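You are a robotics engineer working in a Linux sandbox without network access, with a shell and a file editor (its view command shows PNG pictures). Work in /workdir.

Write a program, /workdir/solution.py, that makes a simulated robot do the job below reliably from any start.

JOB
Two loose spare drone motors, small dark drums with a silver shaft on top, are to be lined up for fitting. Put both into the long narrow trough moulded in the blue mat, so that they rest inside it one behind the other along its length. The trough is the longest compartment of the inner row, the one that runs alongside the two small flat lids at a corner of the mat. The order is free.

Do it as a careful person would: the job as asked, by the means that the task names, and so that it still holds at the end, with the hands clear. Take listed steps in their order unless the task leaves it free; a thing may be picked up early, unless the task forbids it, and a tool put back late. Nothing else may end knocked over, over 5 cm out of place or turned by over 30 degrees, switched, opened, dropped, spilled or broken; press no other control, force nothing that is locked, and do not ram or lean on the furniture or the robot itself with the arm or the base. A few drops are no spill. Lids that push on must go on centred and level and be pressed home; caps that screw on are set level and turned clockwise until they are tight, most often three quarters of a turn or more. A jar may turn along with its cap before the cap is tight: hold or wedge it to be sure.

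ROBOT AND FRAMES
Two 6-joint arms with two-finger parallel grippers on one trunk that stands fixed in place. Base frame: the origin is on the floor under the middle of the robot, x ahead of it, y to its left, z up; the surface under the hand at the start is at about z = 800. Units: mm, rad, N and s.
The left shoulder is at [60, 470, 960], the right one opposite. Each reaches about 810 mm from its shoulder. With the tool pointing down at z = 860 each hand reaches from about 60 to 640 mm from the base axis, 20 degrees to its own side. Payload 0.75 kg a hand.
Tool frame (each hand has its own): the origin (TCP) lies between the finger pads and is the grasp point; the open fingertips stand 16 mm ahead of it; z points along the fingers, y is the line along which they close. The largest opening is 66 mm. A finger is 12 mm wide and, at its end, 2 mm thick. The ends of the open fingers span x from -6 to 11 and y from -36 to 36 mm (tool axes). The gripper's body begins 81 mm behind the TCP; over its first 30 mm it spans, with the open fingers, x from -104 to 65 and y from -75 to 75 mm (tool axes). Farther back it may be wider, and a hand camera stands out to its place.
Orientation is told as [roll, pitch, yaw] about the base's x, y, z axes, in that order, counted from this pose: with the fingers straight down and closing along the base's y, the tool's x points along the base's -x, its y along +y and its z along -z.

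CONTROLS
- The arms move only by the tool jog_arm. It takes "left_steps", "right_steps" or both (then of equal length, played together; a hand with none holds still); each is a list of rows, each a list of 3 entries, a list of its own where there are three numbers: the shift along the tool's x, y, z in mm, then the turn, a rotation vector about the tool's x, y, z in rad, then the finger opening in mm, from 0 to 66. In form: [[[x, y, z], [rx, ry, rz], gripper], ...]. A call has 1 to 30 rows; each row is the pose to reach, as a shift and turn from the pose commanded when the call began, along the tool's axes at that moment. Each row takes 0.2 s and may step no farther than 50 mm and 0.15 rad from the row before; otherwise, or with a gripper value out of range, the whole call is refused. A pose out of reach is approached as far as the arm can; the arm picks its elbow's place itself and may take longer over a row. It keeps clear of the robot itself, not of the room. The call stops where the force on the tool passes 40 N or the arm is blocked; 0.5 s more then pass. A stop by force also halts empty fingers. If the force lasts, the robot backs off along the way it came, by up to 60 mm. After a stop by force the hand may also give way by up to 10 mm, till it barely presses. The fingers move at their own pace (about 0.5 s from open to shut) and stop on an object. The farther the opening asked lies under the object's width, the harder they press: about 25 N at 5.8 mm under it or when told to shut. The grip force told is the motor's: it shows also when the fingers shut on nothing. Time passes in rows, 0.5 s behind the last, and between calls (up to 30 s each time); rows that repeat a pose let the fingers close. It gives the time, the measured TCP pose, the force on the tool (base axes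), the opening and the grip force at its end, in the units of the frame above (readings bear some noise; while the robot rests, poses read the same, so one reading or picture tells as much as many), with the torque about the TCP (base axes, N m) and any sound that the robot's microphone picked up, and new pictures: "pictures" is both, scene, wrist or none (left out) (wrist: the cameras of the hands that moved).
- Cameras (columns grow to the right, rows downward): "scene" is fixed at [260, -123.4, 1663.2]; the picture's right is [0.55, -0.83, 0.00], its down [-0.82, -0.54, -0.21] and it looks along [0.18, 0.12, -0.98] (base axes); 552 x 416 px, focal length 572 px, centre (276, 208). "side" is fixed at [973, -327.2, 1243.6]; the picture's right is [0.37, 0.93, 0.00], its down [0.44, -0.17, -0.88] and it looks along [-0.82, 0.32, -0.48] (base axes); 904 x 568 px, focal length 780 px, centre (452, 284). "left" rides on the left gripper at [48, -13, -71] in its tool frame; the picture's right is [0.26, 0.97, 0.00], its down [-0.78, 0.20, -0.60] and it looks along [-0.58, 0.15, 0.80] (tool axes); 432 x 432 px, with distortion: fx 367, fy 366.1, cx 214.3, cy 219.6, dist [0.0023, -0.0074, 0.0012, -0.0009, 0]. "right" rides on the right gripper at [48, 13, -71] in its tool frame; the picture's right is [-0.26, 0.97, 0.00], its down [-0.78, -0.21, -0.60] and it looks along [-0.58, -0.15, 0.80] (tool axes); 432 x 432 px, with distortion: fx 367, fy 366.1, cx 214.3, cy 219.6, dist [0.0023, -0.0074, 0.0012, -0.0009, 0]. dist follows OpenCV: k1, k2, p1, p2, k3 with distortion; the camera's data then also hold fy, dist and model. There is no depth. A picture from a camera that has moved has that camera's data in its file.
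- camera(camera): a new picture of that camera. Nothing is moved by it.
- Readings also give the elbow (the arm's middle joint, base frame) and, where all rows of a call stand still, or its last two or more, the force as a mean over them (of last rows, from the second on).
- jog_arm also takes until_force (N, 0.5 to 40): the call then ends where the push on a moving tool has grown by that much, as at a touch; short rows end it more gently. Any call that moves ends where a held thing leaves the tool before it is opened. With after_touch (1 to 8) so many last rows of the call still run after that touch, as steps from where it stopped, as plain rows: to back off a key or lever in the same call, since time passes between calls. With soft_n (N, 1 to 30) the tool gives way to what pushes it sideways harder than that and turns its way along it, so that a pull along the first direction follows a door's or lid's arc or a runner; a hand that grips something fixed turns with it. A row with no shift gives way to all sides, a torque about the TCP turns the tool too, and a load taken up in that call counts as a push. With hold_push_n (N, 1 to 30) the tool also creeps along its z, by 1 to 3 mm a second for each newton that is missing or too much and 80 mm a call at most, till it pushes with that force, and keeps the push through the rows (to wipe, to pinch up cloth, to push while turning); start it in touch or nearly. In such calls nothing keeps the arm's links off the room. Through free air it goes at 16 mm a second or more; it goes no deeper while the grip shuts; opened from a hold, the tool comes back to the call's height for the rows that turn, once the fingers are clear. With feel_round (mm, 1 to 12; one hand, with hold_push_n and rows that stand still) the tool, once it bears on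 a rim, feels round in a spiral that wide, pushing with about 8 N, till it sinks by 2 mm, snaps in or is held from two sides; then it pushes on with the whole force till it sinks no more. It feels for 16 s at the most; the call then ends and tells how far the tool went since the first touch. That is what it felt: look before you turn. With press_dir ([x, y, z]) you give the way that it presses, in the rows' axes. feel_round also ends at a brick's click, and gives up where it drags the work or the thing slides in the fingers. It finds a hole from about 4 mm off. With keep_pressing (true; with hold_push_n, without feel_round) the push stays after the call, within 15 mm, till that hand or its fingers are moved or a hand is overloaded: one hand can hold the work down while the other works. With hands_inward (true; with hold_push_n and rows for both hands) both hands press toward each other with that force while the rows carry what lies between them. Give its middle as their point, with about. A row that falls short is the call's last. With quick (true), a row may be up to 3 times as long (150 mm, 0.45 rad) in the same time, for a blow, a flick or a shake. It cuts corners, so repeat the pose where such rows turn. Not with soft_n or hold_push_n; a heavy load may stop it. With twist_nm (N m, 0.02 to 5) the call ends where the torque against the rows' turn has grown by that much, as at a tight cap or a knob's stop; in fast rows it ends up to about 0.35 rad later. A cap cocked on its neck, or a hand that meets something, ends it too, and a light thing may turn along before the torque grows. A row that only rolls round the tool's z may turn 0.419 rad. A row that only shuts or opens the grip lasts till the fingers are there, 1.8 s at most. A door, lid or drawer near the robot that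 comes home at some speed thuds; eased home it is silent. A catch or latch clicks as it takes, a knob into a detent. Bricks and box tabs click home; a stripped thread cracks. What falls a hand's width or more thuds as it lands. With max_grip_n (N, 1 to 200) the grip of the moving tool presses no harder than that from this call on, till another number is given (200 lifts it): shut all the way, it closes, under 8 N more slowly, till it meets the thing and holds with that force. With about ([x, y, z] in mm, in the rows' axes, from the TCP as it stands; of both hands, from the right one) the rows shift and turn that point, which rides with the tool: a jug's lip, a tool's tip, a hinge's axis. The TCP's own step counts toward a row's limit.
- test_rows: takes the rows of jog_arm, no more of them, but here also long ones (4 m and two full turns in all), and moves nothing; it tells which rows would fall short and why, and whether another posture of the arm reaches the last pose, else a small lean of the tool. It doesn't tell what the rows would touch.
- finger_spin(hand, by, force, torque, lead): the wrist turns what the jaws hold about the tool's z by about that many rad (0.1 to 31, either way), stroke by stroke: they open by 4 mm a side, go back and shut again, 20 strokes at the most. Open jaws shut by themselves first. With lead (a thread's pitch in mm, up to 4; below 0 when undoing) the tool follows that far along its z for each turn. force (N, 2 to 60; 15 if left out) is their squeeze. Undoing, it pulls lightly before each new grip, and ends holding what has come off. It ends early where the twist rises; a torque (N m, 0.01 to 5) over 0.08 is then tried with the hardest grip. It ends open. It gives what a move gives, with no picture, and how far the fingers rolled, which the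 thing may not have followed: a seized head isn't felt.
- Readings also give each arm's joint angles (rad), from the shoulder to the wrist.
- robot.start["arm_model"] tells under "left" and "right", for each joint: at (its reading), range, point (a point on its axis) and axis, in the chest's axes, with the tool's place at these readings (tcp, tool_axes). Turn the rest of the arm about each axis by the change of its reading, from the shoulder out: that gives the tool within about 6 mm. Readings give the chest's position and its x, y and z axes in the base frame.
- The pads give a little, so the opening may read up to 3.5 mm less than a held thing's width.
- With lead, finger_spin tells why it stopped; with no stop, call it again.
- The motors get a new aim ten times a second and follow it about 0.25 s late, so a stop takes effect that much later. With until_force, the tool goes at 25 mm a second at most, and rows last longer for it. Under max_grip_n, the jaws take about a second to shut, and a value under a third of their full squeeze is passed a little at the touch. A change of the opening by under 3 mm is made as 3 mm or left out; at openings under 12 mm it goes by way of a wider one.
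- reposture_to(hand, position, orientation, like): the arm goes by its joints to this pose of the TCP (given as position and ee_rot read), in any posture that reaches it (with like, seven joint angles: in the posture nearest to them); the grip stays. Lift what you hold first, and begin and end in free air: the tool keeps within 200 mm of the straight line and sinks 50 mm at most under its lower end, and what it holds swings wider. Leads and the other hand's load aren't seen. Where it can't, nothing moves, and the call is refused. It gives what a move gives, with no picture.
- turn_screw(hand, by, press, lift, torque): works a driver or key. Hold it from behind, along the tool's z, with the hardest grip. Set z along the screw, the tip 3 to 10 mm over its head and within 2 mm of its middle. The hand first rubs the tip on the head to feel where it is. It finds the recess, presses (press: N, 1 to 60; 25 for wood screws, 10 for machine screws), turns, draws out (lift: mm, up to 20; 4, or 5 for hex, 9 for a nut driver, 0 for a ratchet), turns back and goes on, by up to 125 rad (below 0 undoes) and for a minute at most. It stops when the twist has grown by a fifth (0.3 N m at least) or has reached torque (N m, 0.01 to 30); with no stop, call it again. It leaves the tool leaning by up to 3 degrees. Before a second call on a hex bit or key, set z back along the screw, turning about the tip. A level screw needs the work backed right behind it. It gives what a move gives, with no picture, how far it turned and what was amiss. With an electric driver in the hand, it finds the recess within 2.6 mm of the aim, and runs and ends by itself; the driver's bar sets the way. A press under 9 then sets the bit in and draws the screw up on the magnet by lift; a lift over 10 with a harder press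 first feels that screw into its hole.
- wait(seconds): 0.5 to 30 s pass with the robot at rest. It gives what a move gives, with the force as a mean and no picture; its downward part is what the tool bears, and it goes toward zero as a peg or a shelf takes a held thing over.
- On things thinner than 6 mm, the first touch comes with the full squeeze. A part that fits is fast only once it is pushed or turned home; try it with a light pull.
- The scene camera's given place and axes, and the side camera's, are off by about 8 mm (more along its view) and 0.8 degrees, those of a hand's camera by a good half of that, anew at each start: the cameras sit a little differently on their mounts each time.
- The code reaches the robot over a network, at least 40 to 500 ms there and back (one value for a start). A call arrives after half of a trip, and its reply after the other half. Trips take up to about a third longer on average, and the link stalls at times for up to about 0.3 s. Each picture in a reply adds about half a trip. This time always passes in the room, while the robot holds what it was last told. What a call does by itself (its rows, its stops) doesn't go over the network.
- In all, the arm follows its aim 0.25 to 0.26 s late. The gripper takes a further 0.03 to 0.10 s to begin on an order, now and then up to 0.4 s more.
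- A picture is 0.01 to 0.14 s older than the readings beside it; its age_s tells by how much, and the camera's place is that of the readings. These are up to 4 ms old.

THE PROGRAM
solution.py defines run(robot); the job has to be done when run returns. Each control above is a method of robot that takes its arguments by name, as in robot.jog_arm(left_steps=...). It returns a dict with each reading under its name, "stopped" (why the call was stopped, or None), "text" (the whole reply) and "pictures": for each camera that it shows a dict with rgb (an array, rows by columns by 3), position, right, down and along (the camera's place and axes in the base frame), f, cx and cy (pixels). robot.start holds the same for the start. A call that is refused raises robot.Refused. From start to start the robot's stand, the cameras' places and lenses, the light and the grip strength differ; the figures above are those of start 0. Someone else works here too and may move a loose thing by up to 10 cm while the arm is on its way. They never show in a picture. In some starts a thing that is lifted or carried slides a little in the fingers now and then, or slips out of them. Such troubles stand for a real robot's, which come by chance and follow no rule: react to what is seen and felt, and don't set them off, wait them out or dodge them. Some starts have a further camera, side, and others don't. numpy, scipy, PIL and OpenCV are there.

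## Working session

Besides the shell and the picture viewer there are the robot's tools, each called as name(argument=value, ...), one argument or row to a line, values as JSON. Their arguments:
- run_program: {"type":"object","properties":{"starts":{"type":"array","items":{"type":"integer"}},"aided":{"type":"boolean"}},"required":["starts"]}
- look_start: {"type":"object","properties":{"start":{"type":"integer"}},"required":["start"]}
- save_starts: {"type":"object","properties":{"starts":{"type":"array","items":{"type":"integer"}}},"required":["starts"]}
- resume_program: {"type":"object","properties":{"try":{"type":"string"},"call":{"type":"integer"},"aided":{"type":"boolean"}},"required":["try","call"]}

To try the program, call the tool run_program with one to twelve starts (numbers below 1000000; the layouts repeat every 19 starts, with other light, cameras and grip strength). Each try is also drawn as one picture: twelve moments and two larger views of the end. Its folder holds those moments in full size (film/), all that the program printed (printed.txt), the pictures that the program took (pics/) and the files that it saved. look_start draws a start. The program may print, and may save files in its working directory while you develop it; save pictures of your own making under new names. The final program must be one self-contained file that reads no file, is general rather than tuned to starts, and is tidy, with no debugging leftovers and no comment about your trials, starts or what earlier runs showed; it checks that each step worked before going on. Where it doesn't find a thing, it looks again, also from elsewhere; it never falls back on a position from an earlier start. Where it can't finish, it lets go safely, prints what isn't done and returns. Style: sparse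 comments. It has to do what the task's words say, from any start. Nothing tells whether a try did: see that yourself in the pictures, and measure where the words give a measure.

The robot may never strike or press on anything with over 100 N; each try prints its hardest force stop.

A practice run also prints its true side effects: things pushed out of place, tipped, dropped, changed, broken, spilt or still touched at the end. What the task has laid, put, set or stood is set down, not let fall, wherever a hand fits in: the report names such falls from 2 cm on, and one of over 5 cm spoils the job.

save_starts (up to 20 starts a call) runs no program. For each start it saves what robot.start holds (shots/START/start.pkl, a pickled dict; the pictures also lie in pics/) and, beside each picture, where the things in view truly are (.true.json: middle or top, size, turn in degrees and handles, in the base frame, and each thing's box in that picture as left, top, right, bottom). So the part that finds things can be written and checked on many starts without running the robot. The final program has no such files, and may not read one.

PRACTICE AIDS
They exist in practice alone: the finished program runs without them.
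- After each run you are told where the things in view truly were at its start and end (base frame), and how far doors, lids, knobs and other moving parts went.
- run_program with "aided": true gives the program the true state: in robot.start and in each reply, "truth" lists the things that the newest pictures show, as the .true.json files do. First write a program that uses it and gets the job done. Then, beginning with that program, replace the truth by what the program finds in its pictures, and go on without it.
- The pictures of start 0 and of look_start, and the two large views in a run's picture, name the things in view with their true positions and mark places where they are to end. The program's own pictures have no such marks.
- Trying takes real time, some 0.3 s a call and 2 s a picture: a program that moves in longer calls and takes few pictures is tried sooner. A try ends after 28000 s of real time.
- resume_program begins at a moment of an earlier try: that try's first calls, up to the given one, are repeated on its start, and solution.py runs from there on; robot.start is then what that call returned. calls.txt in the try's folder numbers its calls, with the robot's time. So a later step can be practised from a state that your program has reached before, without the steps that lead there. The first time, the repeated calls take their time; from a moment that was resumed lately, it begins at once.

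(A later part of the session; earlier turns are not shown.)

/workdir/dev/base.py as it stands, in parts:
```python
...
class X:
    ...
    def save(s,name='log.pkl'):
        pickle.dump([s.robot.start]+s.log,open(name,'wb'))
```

```bash
cd /workdir; ls runs/002_start0 runs/002_start0/pics; cut -c1-230 runs/002_start0/printed.txt | grep -E '^[0-9]'; head -5 runs/002_start0/calls.txt
```

```text
runs/002_start0:
calls.txt
film
film.png
log.pkl
pics
printed.txt
solution.py

runs/002_start0/pics:
000_left.json
000_left.png
000_right.json
000_right.png
000_scene.json
000_scene.png
000_side.json
000_side.png
003_right.json
003_right.png
006_right.json
006_right.png
008_right.json
008_right.png
011_right.json
011_right.png
014_right.json
014_right.png
016_right.json
016_right.png
019_right.json
019_right.png
019_scene.json
019_scene.png
021_right.json
021_right.png
023_right.json
023_right.png
023_scene.json
023_scene.png
040_right.json
040_right.png
043_right.json
043_right.png
046_right.json
046_right.png
048_right.json
048_right.png
051_right.json
051_right.png
053_right.json
053_right.png
053_scene.json
053_scene.png
055_right.json
055_right.png
055_scene.json
055_scene.png
1 park d [-48.3 268.9  30.2] moved [-45.8 266.3  30.7] at [ 302.5  327.4 1020.5] err [ 2.5 -2.6  0.5] rot [-0.2  0.  -0.2] F [11.5, -8.2, 3.2] gap 66.0 0.1 q [0.531, -0.246, 0.0, 1.969, 0.003, 1.421, 0.525] None
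2 high d [ 38.6  61.1 -12.3] moved [38.9 58.2 -9.4] at [ 400.3 -152.9 1002.9] err [ 0.3 -2.9  2.9] rot [ 0.1 -0.2  0.1] F [-13.7, -14.1, -6.7] gap 66.0 0.1 q [0.75, 0.374, 0.0, 1.248, 0.0, 1.518, 0.747] None
3 high d [-0.3  2.9 -2.9] moved [-0.7  2.  -3. ] at [ 399.6 -150.9  999.9] err [-0.4 -0.9 -0.1] rot [-0.1  0.1  0.1] F [-10.3, -11.6, -3.4] gap 66.0 0.1 q [0.754, 0.38, 0.0, 1.246, 0.0, 1.518, 0.752] None
4 mid d [ 20.4  30.9 -69.9] moved [ 19.3  31.3 -69.5] at [ 418.9 -119.6  930.4] err [-1.1  0.4  0.4] rot [-0.1  0.1 -0.3] F [-8.2, -9.6, 0.6] gap 66.0 0.0 q [0.773, 0.548, 0.0, 1.208, 0.002, 1.389, 0.777] None
5 mid d [ 1.1 -0.4 -0.4] moved [ 0.6  0.9 -0.7] at [ 419.5 -118.7  929.7] err [-0.5  1.3 -0.3] rot [ 0.   0.1 -0.3] F [-11.4, -10.2, -1.7] gap 66.0 0.2 q [0.773, 0.552, 0.0, 1.203, 0.002, 1.388, 0.777] None
6 mid2 d [ 60.5 -11.3 -29.7] moved [ 60.7  -8.8 -32.1] at [ 480.2 -127.5  897.6] err [ 0.2  2.5 -2.4] rot [ 0.3 -0.5  0.2] F [-19.3, -15.6, -2.6] gap 66.0 0.0 q [0.684, 0.728, 0.0, 1.0, 0.0, 1.405, 0.681] None
7 mid2 d [-0.2 -2.5  2.4] moved [ 1.  -2.   3.6] at [ 481.2 -129.5  901.2] err [1.2 0.5 1.2] rot [-0.   0.4  0.2] F [-20.0, -14.9, -3.0] gap 66.0 0.1 q [0.677, 0.737, 0.0, 0.974, 0.005, 1.438, 0.672] None
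8 mid3 d [  -1.2 -130.5   -1.2] moved [  -2.2 -130.1  -13. ] at [ 479.  -259.6  888.2] err [ -1.    0.4 -11.8] rot [-0.6  1.7 -0.1] F [17.1, 9.2, -1.6] gap 66.0 0.1 q [0.464, 0.497, 0.0, 1.44, 0.003, 1.237, 0.463] None
9 mid3 d [ 1.  -0.4 11.8] moved [ 1.6 -0.5 11.7] at [ 480.6 -260.1  899.9] err [ 0.6 -0.1 -0.1] rot [ 0.2 -0.1  0. ] F [18.0, 8.6, -0.3] gap 66.0 0.0 q [0.461, 0.464, 0.0, 1.454, 0.003, 1.222, 0.459] None
10 mid3 d [ -0.6 -99.9   0.1] moved [ -0.9 -98.8  -0.8] at [ 479.7 -358.9  899.1] err [-0.3  1.1 -0.9] rot [ 0.4  0.1 -0.1] F [16.8, 5.7, -1.3] gap 66.0 0.1 q [0.255, 0.354, 0.0, 1.635, 0.009, 1.154, 0.253] None
11 mid3 d [ 0.3 -1.1  0.9] moved [-0.2 -0.3  1.2] at [ 479.5 -359.2  900.3] err [-0.5  0.8  0.3] rot [ 0.4 -0.1 -0.1] F [14.5, 4.8, -2.4] gap 66.0 0.0 q [0.255, 0.351, 0.0, 1.635, 0.007, 1.152, 0.253] None
12 lean d [  0.5 259.2  -0.3] moved [ -0.5 251.6  10.8] at [ 479.  -107.6  911.1] err [-1.  -7.6 11.1] rot [-0.6 -1.2  0. ] F [-12.4, -11.6, 1.1] gap 66.0 0.1 q [0.724, 0.494, 0.0, 1.419, -0.04, 0.838, 0.042] None
13 lean d [  1.    7.6 -11.1] moved [  1.2   7.9 -10.3] at [480.2 -99.7 900.8] err [0.2 0.3 0.8] rot [-0.3 -0.5  0.1] F [-12.2, -11.8, -1.1] gap 66.0 0.1 q [0.73, 0.531, 0.0, 1.391, -0.028, 0.834, 0.042] None
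14 overmotor d [-20.2 -10.3 -35.8] moved [-17.3  -7.1 -38.3] at [ 462.9 -106.8  862.5] err [ 2.9  3.2 -2.5] rot [ 0.   0.7 -0.1] F [6.4, 6.3, 2.1] gap 66.0 0.2 q [0.737, 0.534, 0.0, 1.522, -0.012, 0.71, 0.049] None
15 overmotor d [-2.9 -3.2  2.5] moved [-3.7 -4.3 -8.4] at [ 459.2 -111.1  854.1] err [ -0.8  -1.1 -10.9] rot [-0.6  0.7 -0. ] F [14.0, 9.6, -2.3] gap 66.0 0.0 q [0.738, 0.534, 0.0, 1.552, -0.023, 0.689, 0.054] None
16 overtrough d [76.8  1.1 15.9] moved [72.5  2.6 29.8] at [ 531.7 -108.5  883.9] err [-4.3  1.5 13.9] rot [ 0.8 -1.6  0.4] F [-17.0, -11.5, -0.3] gap 66.0 0.1 q [0.648, 0.654, 0.0, 1.239, 0.023, 0.836, -0.072] None
17 overtrough d [  4.3  -1.5 -13.9] moved [  4.3  -1.  -14.1] at [ 536.  -109.5  869.8] err [ 0.   0.5 -0.2] rot [ 0.1  0.1 -0.1] F [-17.3, -12.6, 0.5] gap 66.0 0.0 q [0.641, 0.698, 0.0, 1.201, 0.033, 0.86, -0.073] None
18 overtrough d [  0.   -0.5 -24.8] moved [  2.2   1.1 -20.4] at [ 538.2 -108.4  849.4] err [2.2 1.6 4.4] rot [ 0.2 -0.1 -0.1] F [3.4, 3.1, 5.9] gap 27.9 0.1 q [0.641, 0.731, 0.0, 1.211, 0.031, 0.812, -0.075] None
19 overtrough d [-2.2 -1.6 -4.4] moved [-1.6 -1.2 -5.8] at [ 536.6 -109.6  843.6] err [ 0.6  0.4 -1.4] rot [ 0.1  0.1 -0.1] F [-4.5, -3.4, 3.3] gap 27.9 0.0 q [0.639, 0.733, 0.0, 1.227, 0.031, 0.798, -0.077] None
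20 small d [2 0 0] moved [-0.6 -0.8 -3.3] at [ 536.  -110.4  840.3]  F [-14.7, -10.6, 1.3] gap 27.9 0.0 q [0.639, 0.738, 0.0, 1.227, 0.033, 0.799, -0.077] None
21 small d [2 0 0] moved [1.8 0.2 0.1] at [ 537.8 -110.2  840.4]  F [-17.5, -11.9, 1.1] gap 27.9 0.1 q [0.637, 0.744, 0.0, 1.216, 0.033, 0.803, -0.079] None
22 small d [-2  0  0] moved [0.2 0.  0. ] at [ 538.  -110.2  840.4]  F [-0.3, -0.4, 2.9] gap 27.9 0.1 q [0.637, 0.745, 0.0, 1.216, 0.033, 0.805, -0.079] None
23 small d [-2  0  0] moved [-0.5 -0.7 -1.1] at [ 537.5 -110.9  839.3]  F [8.0, 5.3, 3.4] gap 27.9 0.0 q [0.637, 0.745, 0.0, 1.218, 0.033, 0.805, -0.079] None
24 small d [0 2 0] moved [-0.2  0.  -0.3] at [ 537.3 -110.9  839. ]  F [-4.5, -5.0, 2.4] gap 27.9 0.1 q [0.637, 0.745, 0.0, 1.22, 0.031, 0.803, -0.079] None
25 small d [0 2 0] moved [0.5 1.8 1.2] at [ 537.8 -109.1  840.2]  F [-17.2, -14.0, 0.1] gap 27.9 0.0 q [0.639, 0.747, 0.0, 1.213, 0.031, 0.805, -0.075] None
26 small d [ 0 -2  0] moved [ 0.   0.2 -0.1] at [ 537.8 -108.9  840.1]  F [-1.2, -2.5, 2.2] gap 27.9 0.0 q [0.639, 0.747, 0.0, 1.213, 0.031, 0.805, -0.075] None
27 small d [ 0 -2  0] moved [-0.9 -0.9 -1.6] at [ 536.9 -109.8  838.5]  F [7.0, 6.5, 2.8] gap 27.9 0.1 q [0.639, 0.747, 0.0, 1.216, 0.031, 0.805, -0.075] None
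28 small d [0 0 2] moved [-0.1 -0.2 -0.3] at [ 536.8 -110.   838.2]  F [4.1, 4.8, 1.4] gap 27.9 0.1 q [0.639, 0.747, 0.0, 1.216, 0.031, 0.805, -0.077] None
29 small d [0 0 2] moved [-0.2 -0.3 -0.2] at [ 536.6 -110.3  838. ]  F [4.1, 4.0, -0.7] gap 27.9 0.0 q [0.639, 0.747, 0.0, 1.218, 0.031, 0.805, -0.077] None
30 small d [ 0  0 -2] moved [-0.3  0.1  0. ] at [ 536.3 -110.2  838. ]  F [0.4, 1.0, 0.7] gap 27.9 0.0 q [0.639, 0.747, 0.0, 1.218, 0.031, 0.806, -0.077] None
31 small d [ 0  0 -2] moved [-0.6 -0.9 -1.4] at [ 535.7 -111.1  836.6]  F [9.3, 6.7, 1.3] gap 27.9 0.1 q [0.639, 0.749, 0.0, 1.222, 0.031, 0.805, -0.077] None
32 overtrough d [ 0.3 51.1 13.4] moved [ 1.  48.2 15.4] at [536.7 -62.9 852. ] err [ 0.7 -2.9  2. ] rot [ 0.2 -0.6  0.2] F [-18.6, -16.7, 1.5] gap 27.9 0.0 q [0.709, 0.831, 0.0, 1.016, -0.007, 0.901, 0.009] None
33 overtrough d [-0.7  2.9 -2. ] moved [ 0.   3.4 -1.2] at [536.7 -59.5 850.8] err [0.7 0.5 0.8] rot [ 0.1 -0.1  0.3] F [-18.4, -17.4, -0.4] gap 27.9 0.1 q [0.712, 0.848, 0.0, 0.986, -0.005, 0.923, 0.01] None
34 up d [-86.7 -90.5 109.2] moved [-88.5 -86.2  99.3] at [ 448.2 -145.7  950.1] err [-1.8  4.3 -9.9] rot [-0.8  1.2 -0.1] F [13.4, 12.4, -2.1] gap 66.0 0.1 q [0.695, 0.314, 0.0, 1.56, 0.003, 0.908, -0.003] None
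35 up d [ 1.8 -4.3  9.9] moved [-0.2 -4.6  8.1] at [ 448.  -150.3  958.2] err [-2.  -0.3 -1.8] rot [-0.4  0.4 -0.1] F [14.7, 12.8, 0.7] gap 66.0 0.1 q [0.689, 0.29, 0.0, 1.573, 0.002, 0.906, -0.009] None
36 spin d [2.  0.3 1.8] moved [ 3.8 -0.6  1.5] at [ 451.8 -150.9  959.7] err [ 1.8 -0.9 -0.3] rot [ 0.2 -0.2  0.1] F [6.5, 5.7, -3.5] gap 66.0 0.1 q [0.681, 0.288, 0.0, 1.576, 0.012, 0.888, 1.545] None
37 spin d [-1.8  0.9  0.3] moved [ 0.1 -0.1  0.3] at [ 451.9 -151.   960. ] err [ 1.9 -1.   0. ] rot [ 0.3 -0.2 -0.2] F [9.2, 7.8, -1.6] gap 66.0 0.1 q [0.681, 0.286, 0.0, 1.576, 0.01, 0.888, 1.55] None
38 spin d [-1.9  1.   0. ] moved [-3.2  0.4  0.4] at [ 448.7 -150.6  960.4] err [-1.3 -0.6  0.4] rot [-0.3  0.2 -0.1] F [0.8, 0.9, -5.9] gap 66.0 0.0 q [0.688, 0.286, 0.0, 1.573, 0.002, 0.906, 2.869] None
39 spin d [ 1.3  0.6 -0.4] moved [0.5 2.  1.2] at [ 449.2 -148.6  961.6] err [-0.8  1.4  1.6] rot [ 0.2 -0.   0.3] F [7.3, 7.1, -0.5] gap 66.0 0.1 q [0.686, 0.284, 0.0, 1.573, 0.012, 0.897, 2.857] None
40 far d [ 50.8  48.6 -41.6] moved [ 52.7  46.8 -27.6] at [ 501.9 -101.8  934. ] err [ 1.9 -1.8 14. ] rot [ 0.7 -1.1 -0.1] F [-14.2, -13.4, -3.3] gap 66.0 0.1 q [0.695, 0.536, 0.0, 1.272, -0.002, 0.927, 2.878] None
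41 far d [ -1.9   1.8 -14. ] moved [ -1.7   1.4 -13.2] at [ 500.2 -100.4  920.8] err [ 0.2 -0.4  0.8] rot [ 0.  -0.1 -0.1] F [-8.6, -9.0, 1.5] gap 66.0 0.0 q [0.7, 0.56, 0.0, 1.271, -0.003, 0.925, 2.885] None
42 far d [ 35.8  -9.6 -50.8] moved [ 32.4  -6.9 -52.4] at [ 532.6 -107.3  868.4] err [-3.4  2.7 -1.6] rot [0.  0.4 0. ] F [-16.0, -11.9, 1.9] gap 66.0 0.1 q [0.648, 0.698, 0.0, 1.203, 0.03, 0.862, 2.813] None
43 far d [ 3.4 -2.7  1.6] moved [ 4.9 -2.6  1.1] at [ 537.5 -109.9  869.5] err [ 1.5  0.1 -0.5] rot [-0. -0.  0.] F [-9.0, -5.4, 1.6] gap 66.0 0.1 q [0.639, 0.702, 0.0, 1.196, 0.03, 0.862, 2.803] None
44 far d [-77.5  -0.1   0.5] moved [-76.4  -2.1 -13.5] at [ 461.1 -112.   856. ] err [  1.1  -2.  -14. ] rot [-1.   1.1  0. ] F [15.1, 12.6, -3.0] gap 66.0 0.0 q [0.733, 0.536, 0.0, 1.536, -0.023, 0.71, 2.929] None
45 far d [-1.1  2.  14. ] moved [-0.7  2.3 14.4] at [ 460.4 -109.7  870.4] err [0.4 0.3 0.4] rot [-0.1 -0.1 -0.1] F [12.3, 10.7, -4.1] gap 66.0 0.1 q [0.74, 0.504, 0.0, 1.545, -0.028, 0.707, 2.939] None
1 2.5 s jog_arm
2 4.2 s jog_arm
3 5.5 s jog_arm
4 7.4 s jog_arm
5 8.6 s jog_arm
```

View /workdir/runs/002_start0/film.png

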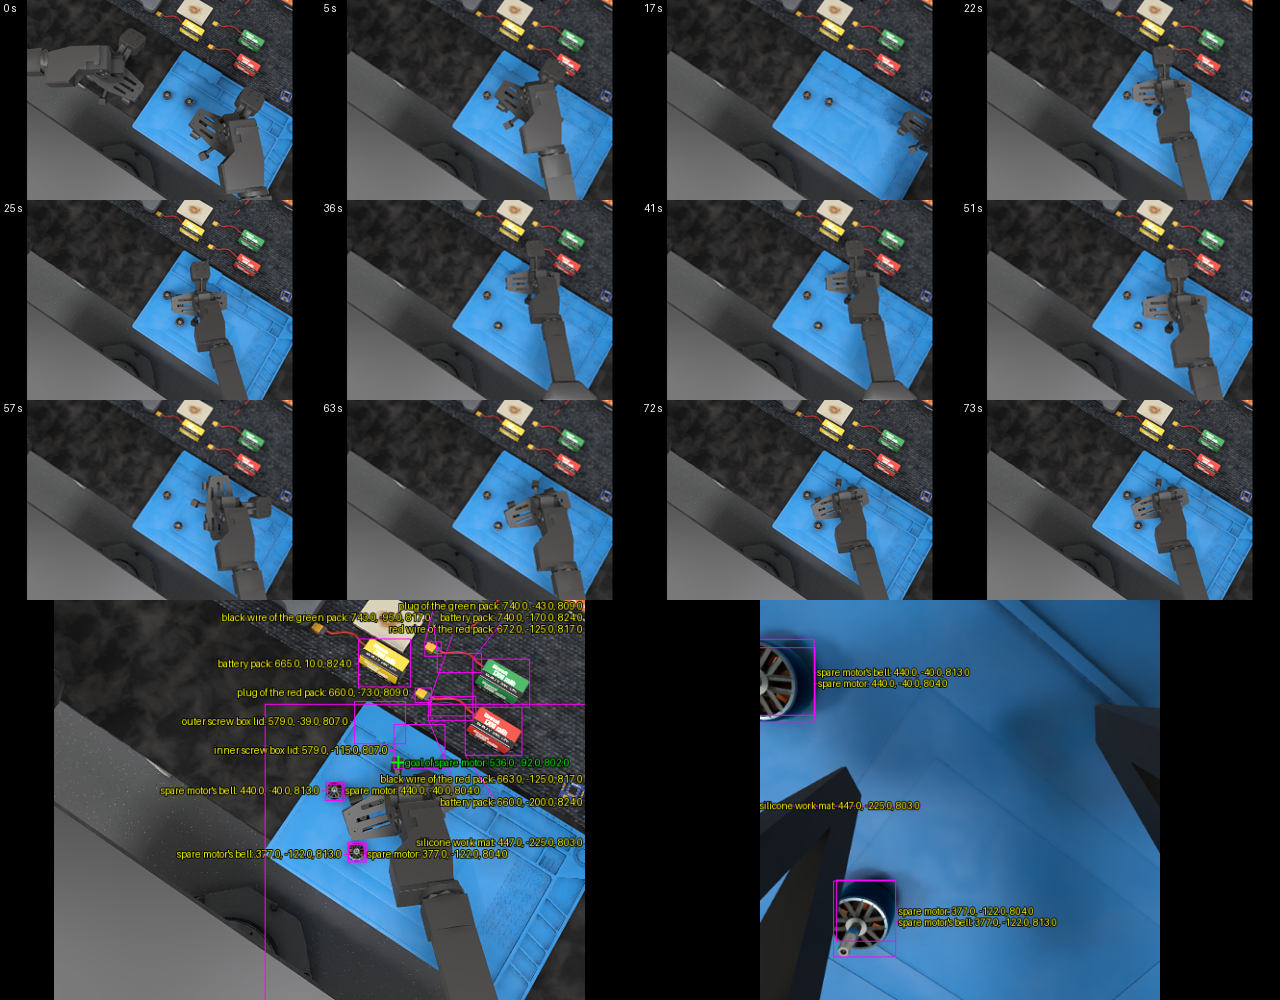

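```bash
cd /workdir; cat > dev/mont.py <<'E'
import sys
from PIL import Image, ImageDraw
def mont(files,out,cols=4,scale=1):
    ims=[Image.open(f).convert('RGB') for f in files]
    w=max(i.width for i in ims);h=max(i.height for i in ims)
    W=Image.new('RGB',(w*cols,h*((len(ims)+cols-1)//cols)))
    for k,i in enumerate(ims):
        ImageDraw.Draw(i).text((3,3),files[k].split('/')[-1],fill=(255,255,0))
        W.paste(i,((k%cols)*w,(k//cols)*h))
    if scale!=1: W=W.resize((int(W.width*scale),int(W.height*scale)),Image.LANCZOS)
    W.save(out)
if __name__=='__main__':
    mont(sys.argv[4:],sys.argv[1],int(sys.argv[2]),float(sys.argv[3]))
E
python3 dev/mont.py m0.png 4 1 $(ls runs/002_start0/pics/*right.png | tail -16)
```

```text
(no output)
```

View /workdir/m0.png

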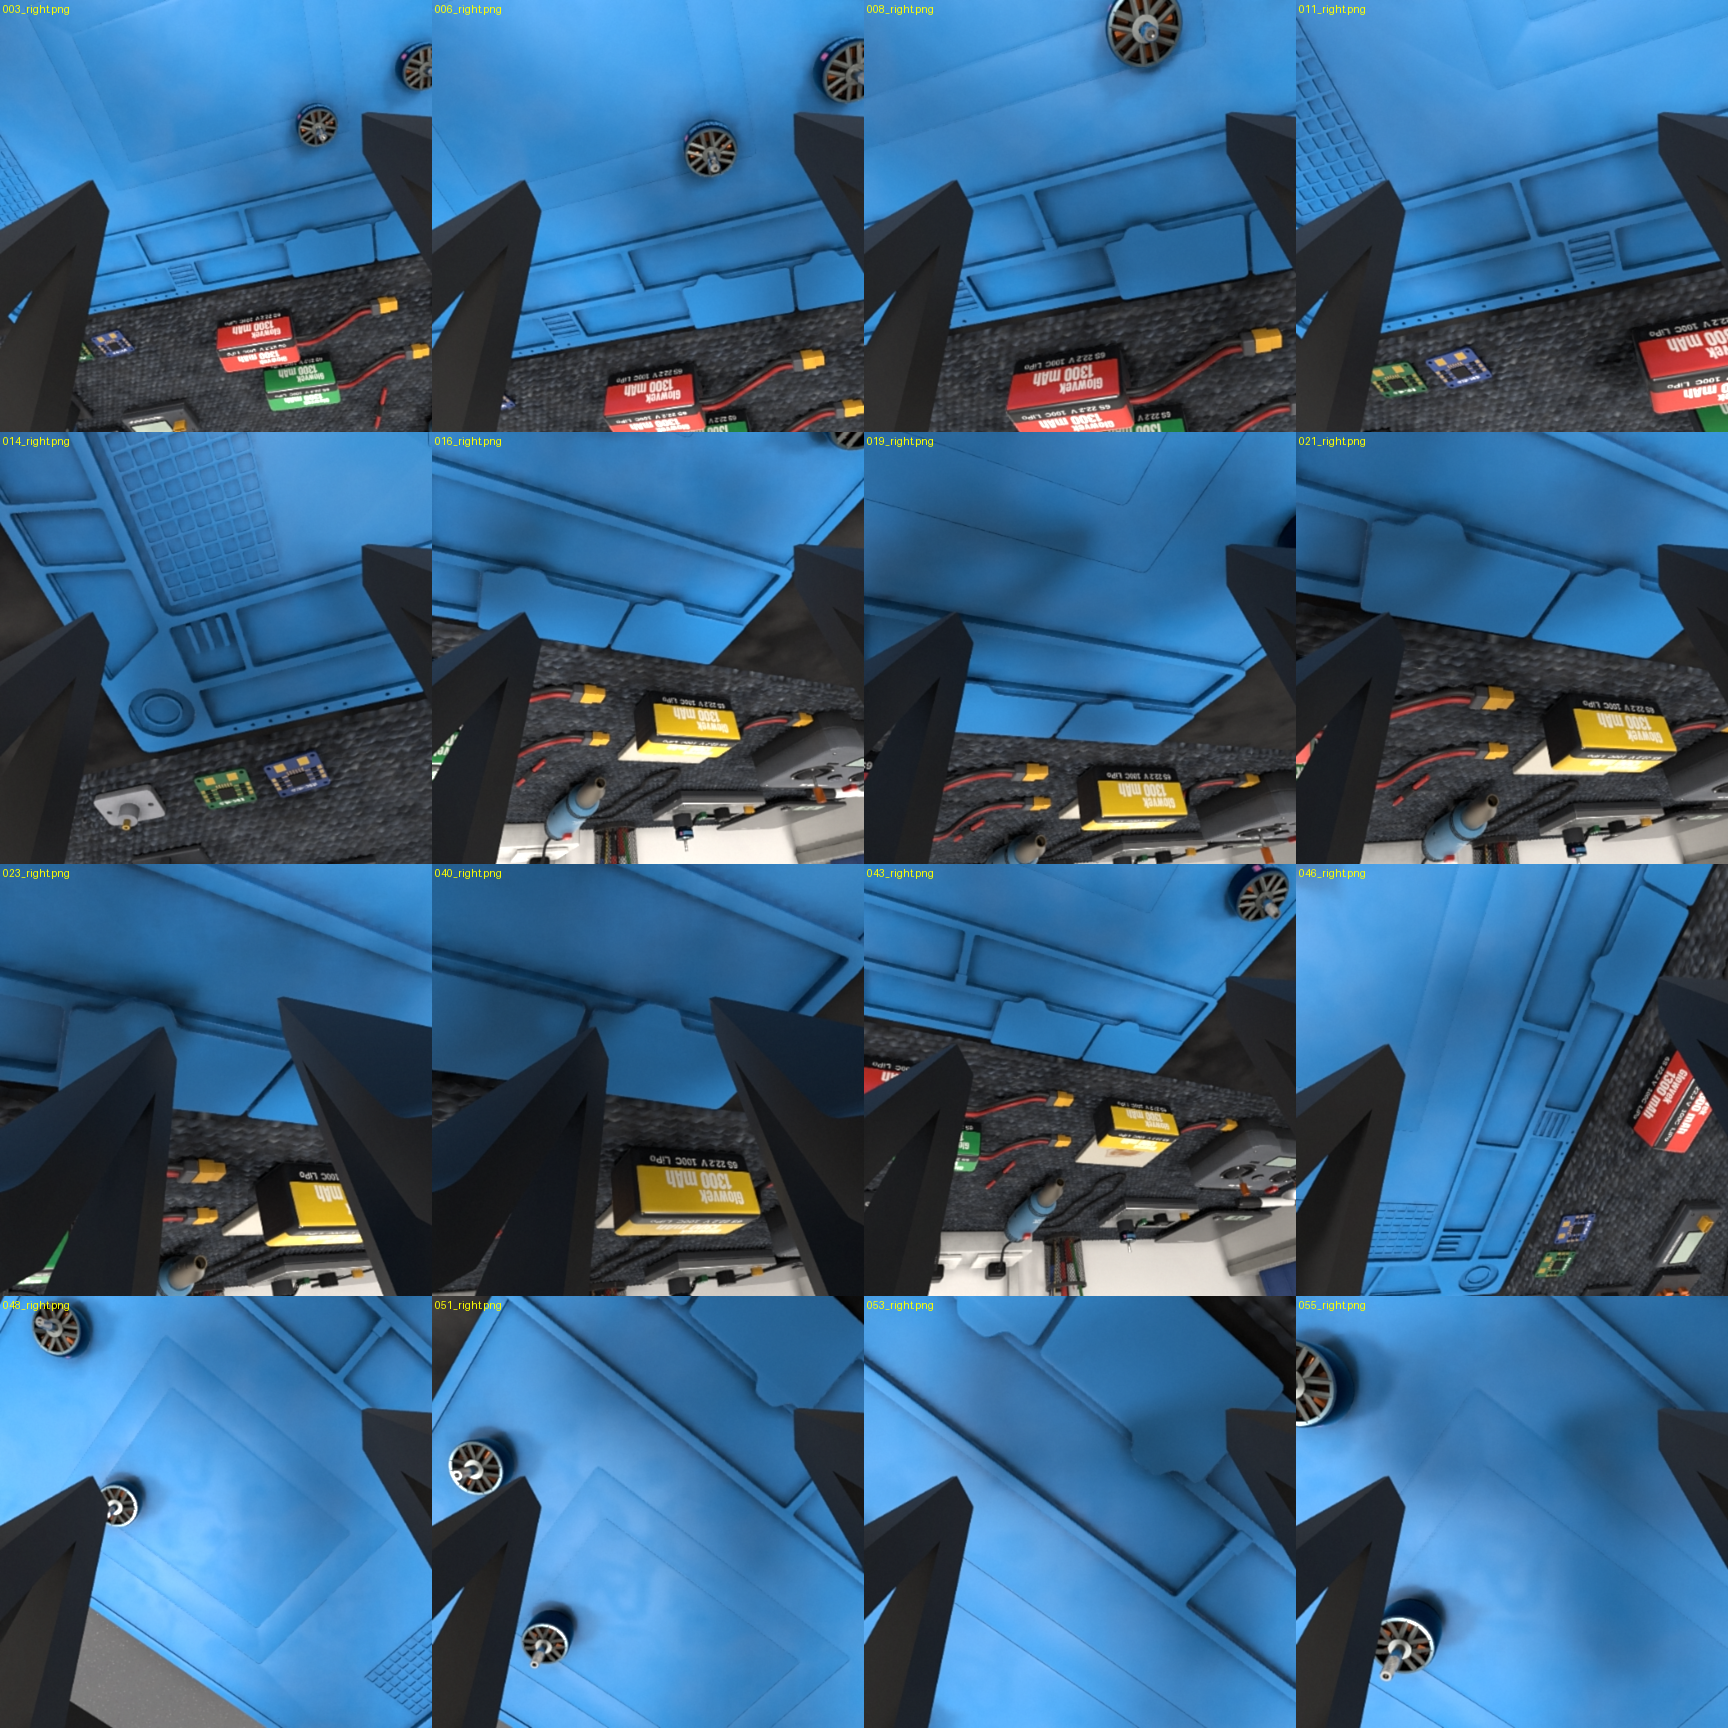

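```bash
cd /workdir; cat > dev/ortho.py <<'E'
import numpy as np, cv2, pickle, json, glob
from scipy.spatial.transform import Rotation as Rot
from scipy.optimize import least_squares
def truth(s):
    T=[]
    for f in glob.glob(f'shots/{s}/pics/*.true.json'): T+=json.load(open(f))['things']
    return T
def camRC(p): 
    R=np.array([p['right'],p['down'],p['along']],float); u,_,v=np.linalg.svd(R); return u@v,np.array(p['position'],float)
def proj(p,R,C,X):
    Y=(X-C)@R.T
    return np.stack([p['f']*Y[...,0]/Y[...,2]+p['cx'],p.get('fy',p['f'])*Y[...,1]/Y[...,2]+p['cy']],-1)
def samp(im,uv):
    return cv2.remap(im,uv[...,0].astype(np.float32),uv[...,1].astype(np.float32),cv2.INTER_LINEAR,borderMode=cv2.BORDER_CONSTANT,borderValue=np.nan)
if __name__=='__main__':
  acc={}
  for s in range(20):
    d=pickle.load(open(f'shots/{s}/start.pkl','rb'))
    m=[t for t in truth(s) if t['name']=='silicone work mat'][0]['centre']; O=np.array([447.5,m[1],0])
    for c in('scene','side'):
        p=d['pictures'][c]; R,C=camRC(p); C=C-O
        im=p['rgb'].astype(np.float32); b=im[...,2]-im[...,0]
        P=[];N=[]
        for sg in(1,-1):
            for t in np.linspace(-210,210,60): P.append([sg*152.5,t,803]);N.append([sg,0,0])
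            for t in np.linspace(-140,140,40): P.append([t,sg*225,803]);N.append([0,sg,0])
        P=np.array(P,float);N=np.array(N,float)
        x=np.zeros(6)
        def pose(x): return R@Rot.from_rotvec(x[:3]).as_matrix(),C+x[3:]
        for rng in(25,12,5,3):
            Rr,Cc=pose(x)
            Q=P.copy(); facing=((Cc-P)*N).sum(1)>0
            Q[:,2]=np.where(facing,800,804); Q[(~facing)&((N[:,0]>0)|(N[:,1]<0)),2]=806
            uv=proj(p,Rr,Cc,Q); T=np.cross(N,[0,0,1]); t=proj(p,Rr,Cc,Q+T)-uv; n=np.stack([t[:,1],-t[:,0]],1); n/=np.linalg.norm(n,axis=1)[:,None]
            n*=np.sign(((proj(p,Rr,Cc,Q+N)-uv)*n).sum(1))[:,None]
            o=np.arange(-rng,rng+.01,.25); pr=samp(b,uv[:,None]+o[None,:,None]*n[:,None])
            g=np.nan_to_num(pr[:,:-4]-pr[:,4:]); k=g.argmax(1); ok=g.max(1)>25
            tg=uv+o[k+2][:,None]*n
            f=lambda x:np.r_[(((proj(p,*pose(x),Q)-tg)*n).sum(1))[ok],x[:3]/0.01,x[3:]/8]
            x=least_squares(f,x,loss='cauchy',f_scale=rng/5,x_scale=[.01]*3+[8]*3).x
        Rr,Cc=pose(x)
        print(s,c,np.round(np.degrees(x[:3]),2),np.round(x[3:],1),np.round(np.median(abs(f(x))),2))
        gx,gy=np.meshgrid(np.arange(165,-165,-1/3),np.arange(235,-235,-1/3),indexing='ij')
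        X=np.stack([gx,gy,np.full_like(gx,806)],-1)
        uv=proj(p,Rr,Cc,X); v=samp(im[...,2]+im[...,1],uv); bb=samp(b,uv)
        v=np.nan_to_num(v); ok=(np.nan_to_num(bb)>35).astype(np.float32)
        okk=cv2.erode(ok,np.ones((5,5)))
        lo=cv2.GaussianBlur(v*okk,(0,0),25)/(cv2.GaussianBlur(okk,(0,0),25)+1e-6)
        a=acc.setdefault(c,[0,0]); a[0]=a[0]+okk*v/(lo+1e-3); a[1]=a[1]+okk
  for c,a in acc.items():
    im=np.clip((a[0]/(a[1]+1e-6)-1)*500+128,0,255).astype(np.uint8)
    cv2.imwrite(f'ortho_{c}.png',im)
E
python3 dev/ortho.py
```

```text
0 scene [ 1.4  -0.13  0.07] [ 1.6 13.5 -0.6] 0.23
0 side [ 0.45 -0.23  0.52] [-1.2 -1.2 -2.6] 0.24
1 scene [-0.06  0.29 -0.38] [ 4.2 -0.1 -0.4] 0.25
1 side [ 1.05 -0.48 -0.48] [7.1 5.2 6.7] 0.29
2 scene [ 1.62  0.36 -0.07] [  3.   20.9 -32. ] 0.19
2 side [ 0.3  -0.66  0.96] [ 10.6   2.3 -12.7] 0.25
3 scene [ 1.5   0.55 -0.64] [  0.6  15.2 -27.2] 0.22
3 side [-0.02 -0.7  -0.27] [ 3.9 -3.4 -5.5] 0.26
4 scene [ 1.68 -0.28 -0.15] [ 2.7 22.9  2.8] 0.25
4 side [-1.51  1.6   1.51] [-31.6 -22.    1.7] 0.33
5 scene [ 1.47 -0.86 -0.2 ] [ -0.3  16.9 -15.5] 0.2
5 side [ 1.35 -0.82 -0.02] [ 4.  15.1 18.8] 0.41
6 scene [1.61 0.08 0.06] [ 5.2 15.1 -7. ] 0.25
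6 side [ 0.04 -0.66  0.05] [12.3 -9.1 -3.7] 0.28
7 scene [ 0.97 -0.2   0.27] [-0.4 18.1 -4.8] 0.22
7 side [-0.18 -0.9   0.17] [11.7  7.1 -2.2] 0.3
8 scene [ 0.62  1.46 -0.12] [-5.2 12.5  4. ] 0.19
8 side [ 0.22  1.97 -0.46] [-12.1   7.9  15.4] 0.33
9 scene [-0.17  0.16 -0.77] [2.  4.  4.9] 0.26
9 side [ 0.5  -1.34  0.07] [11.3 -4.8 -8.8] 0.24
10 scene [1.89 0.14 0.15] [  0.2  17.7 -23.3] 0.24
10 side [-0.33 -0.84  0.29] [10.3 -0.8  4. ] 0.24
11 scene [-0.06  0.28 -0.65] [10.2  3.5 -0.3] 0.23
11 side [-0.12 -0.27  0.27] [ 7.   3.9 -1. ] 0.27
12 scene [0.25 0.41 0.51] [ -1.2   0.8 -17.8] 0.24
12 side [-0.34 -1.12  0.32] [16.3 -2.3 -0.9] 0.26
13 scene [ 0.48 -0.21  0.73] [-6.9  6.3 -1.7] 0.23
13 side [ 0.43 -1.18 -0.03] [11.  -4.5 -8.2] 0.27
14 scene [1.65 0.42 0.14] [ 0.  14.   3.5] 0.25
14 side [ 0.92 -1.01 -0.26] [7.1 4.4 0.2] 0.22
15 scene [ 1.35 -0.39  0.06] [ 0.  12.  -6.2] 0.23
15 side [ 0.    0.01 -0.25] [ -1.   -7.6 -10.7] 0.31
16 scene [0.32 1.16 0.46] [-11.   21.   -0.1] 0.22
16 side [-0.15 -0.5  -0.52] [ 8.7 17.   0.9] 0.23
17 scene [ 0.9  -0.03  0.08] [-5.8 18.2 -8.1] 0.22
17 side [-0.21 -0.06  0.02] [-9.   7.8 -1.8] 0.27
18 scene [ 1.41  0.04 -0.08] [-1.  24.4 -6.8] 0.22
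18 side [-0.04 -0.72  0.51] [ 6.8 -1.7 -0.8] 0.26
19 scene [ 0.94 -1.19  0.48] [ 1.  20.2 -9.2] 0.24
19 side [-0.12 -0.29  0.23] [  5.6   1.  -12.3] 0.3
```

View /workdir/ortho_side.png

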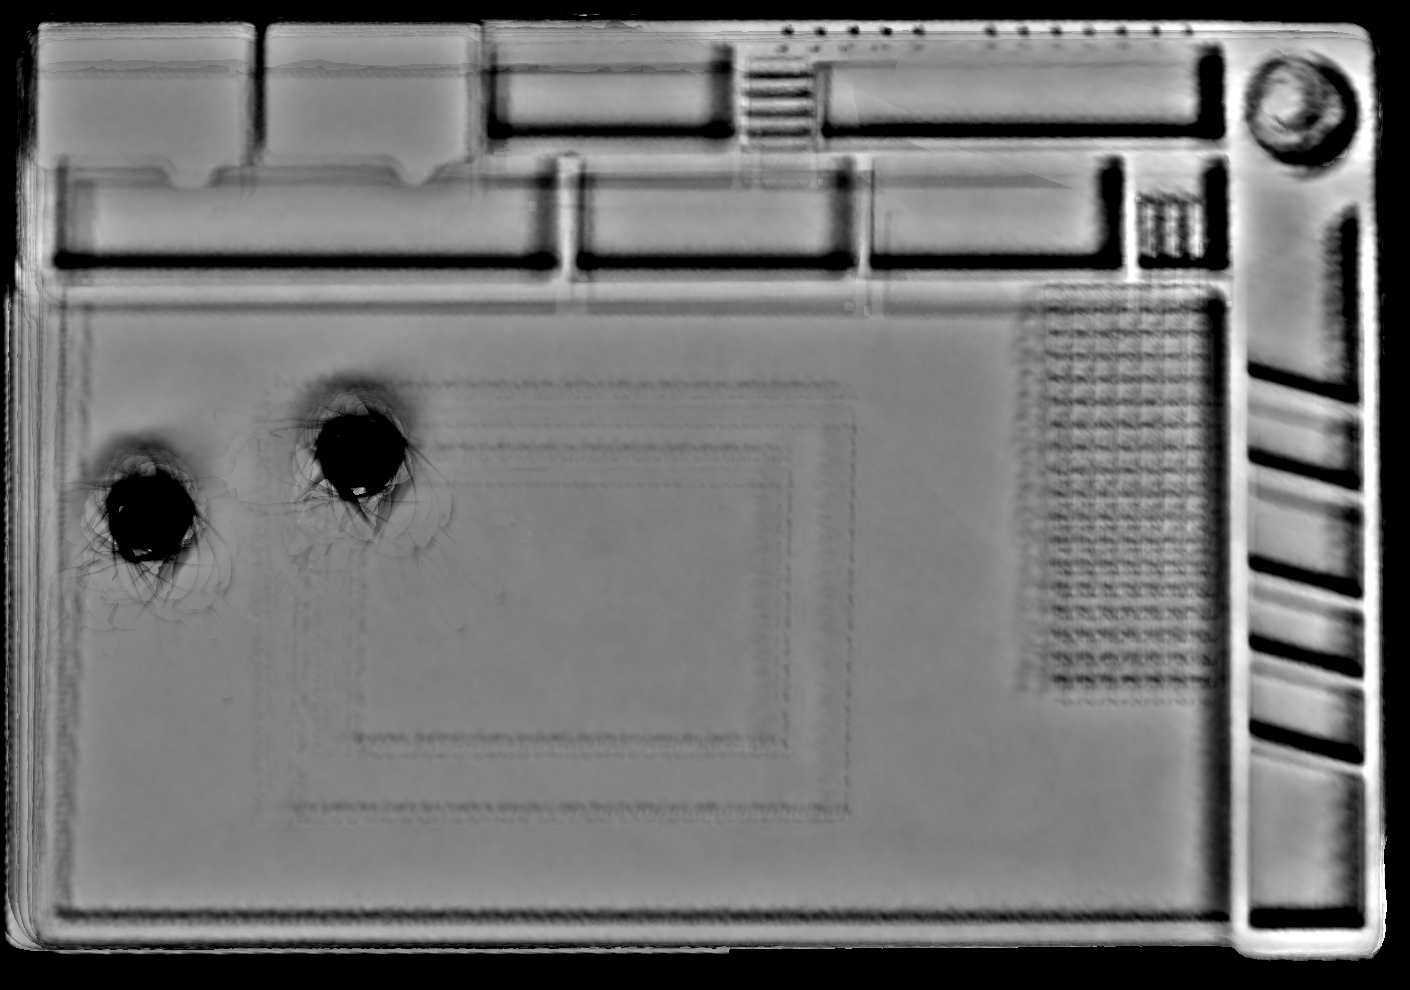

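View /workdir/ortho_scene.png

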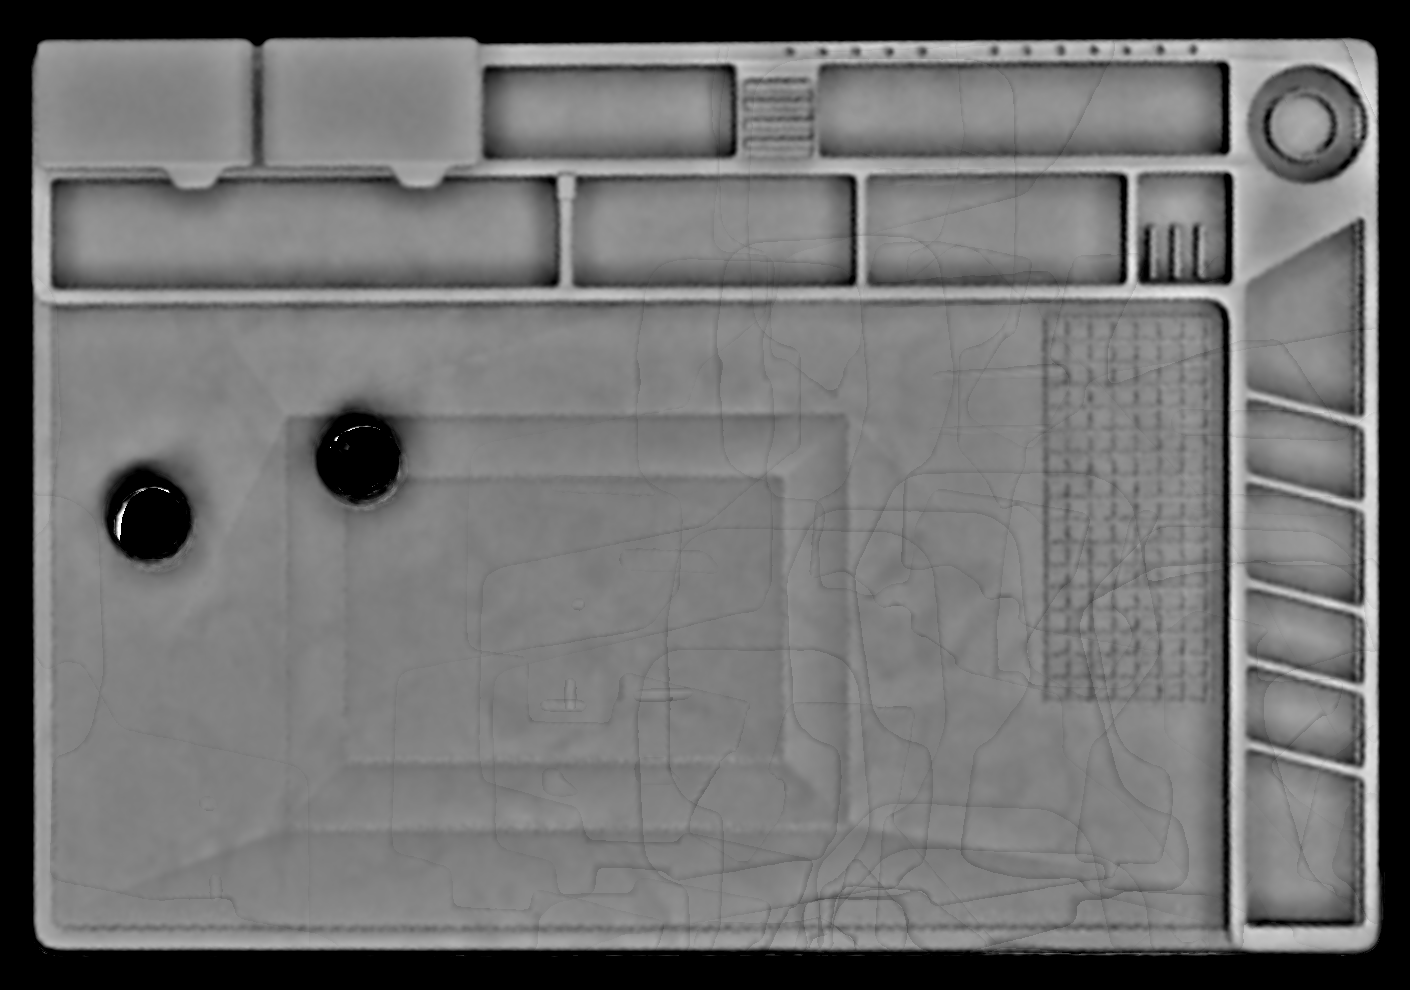

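```bash
cd /workdir; python3 - <<'E'
import cv2,numpy as np
o=[]
for n in ['008','016','040','051','053','021']:
    im=cv2.imread(f'runs/002_start0/pics/{n}_right.png').astype(np.float32)
    v=np.log(im[...,0]+im[...,1]+20)
    m=((im[...,0]-im[...,2])>40).astype(np.float32)
    lo=cv2.GaussianBlur(v*m,(0,0),15)/(cv2.GaussianBlur(m,(0,0),15)+1e-6)
    o.append(cv2.resize(np.clip((v-lo)*700+140,0,255).astype(np.uint8),None,fx=1.45,fy=1.45,interpolation=cv2.INTER_CUBIC))
cv2.imwrite('m0.png',np.vstack([np.hstack(o[:3]),np.hstack(o[3:])]))
E
```

```text
(no output)
```

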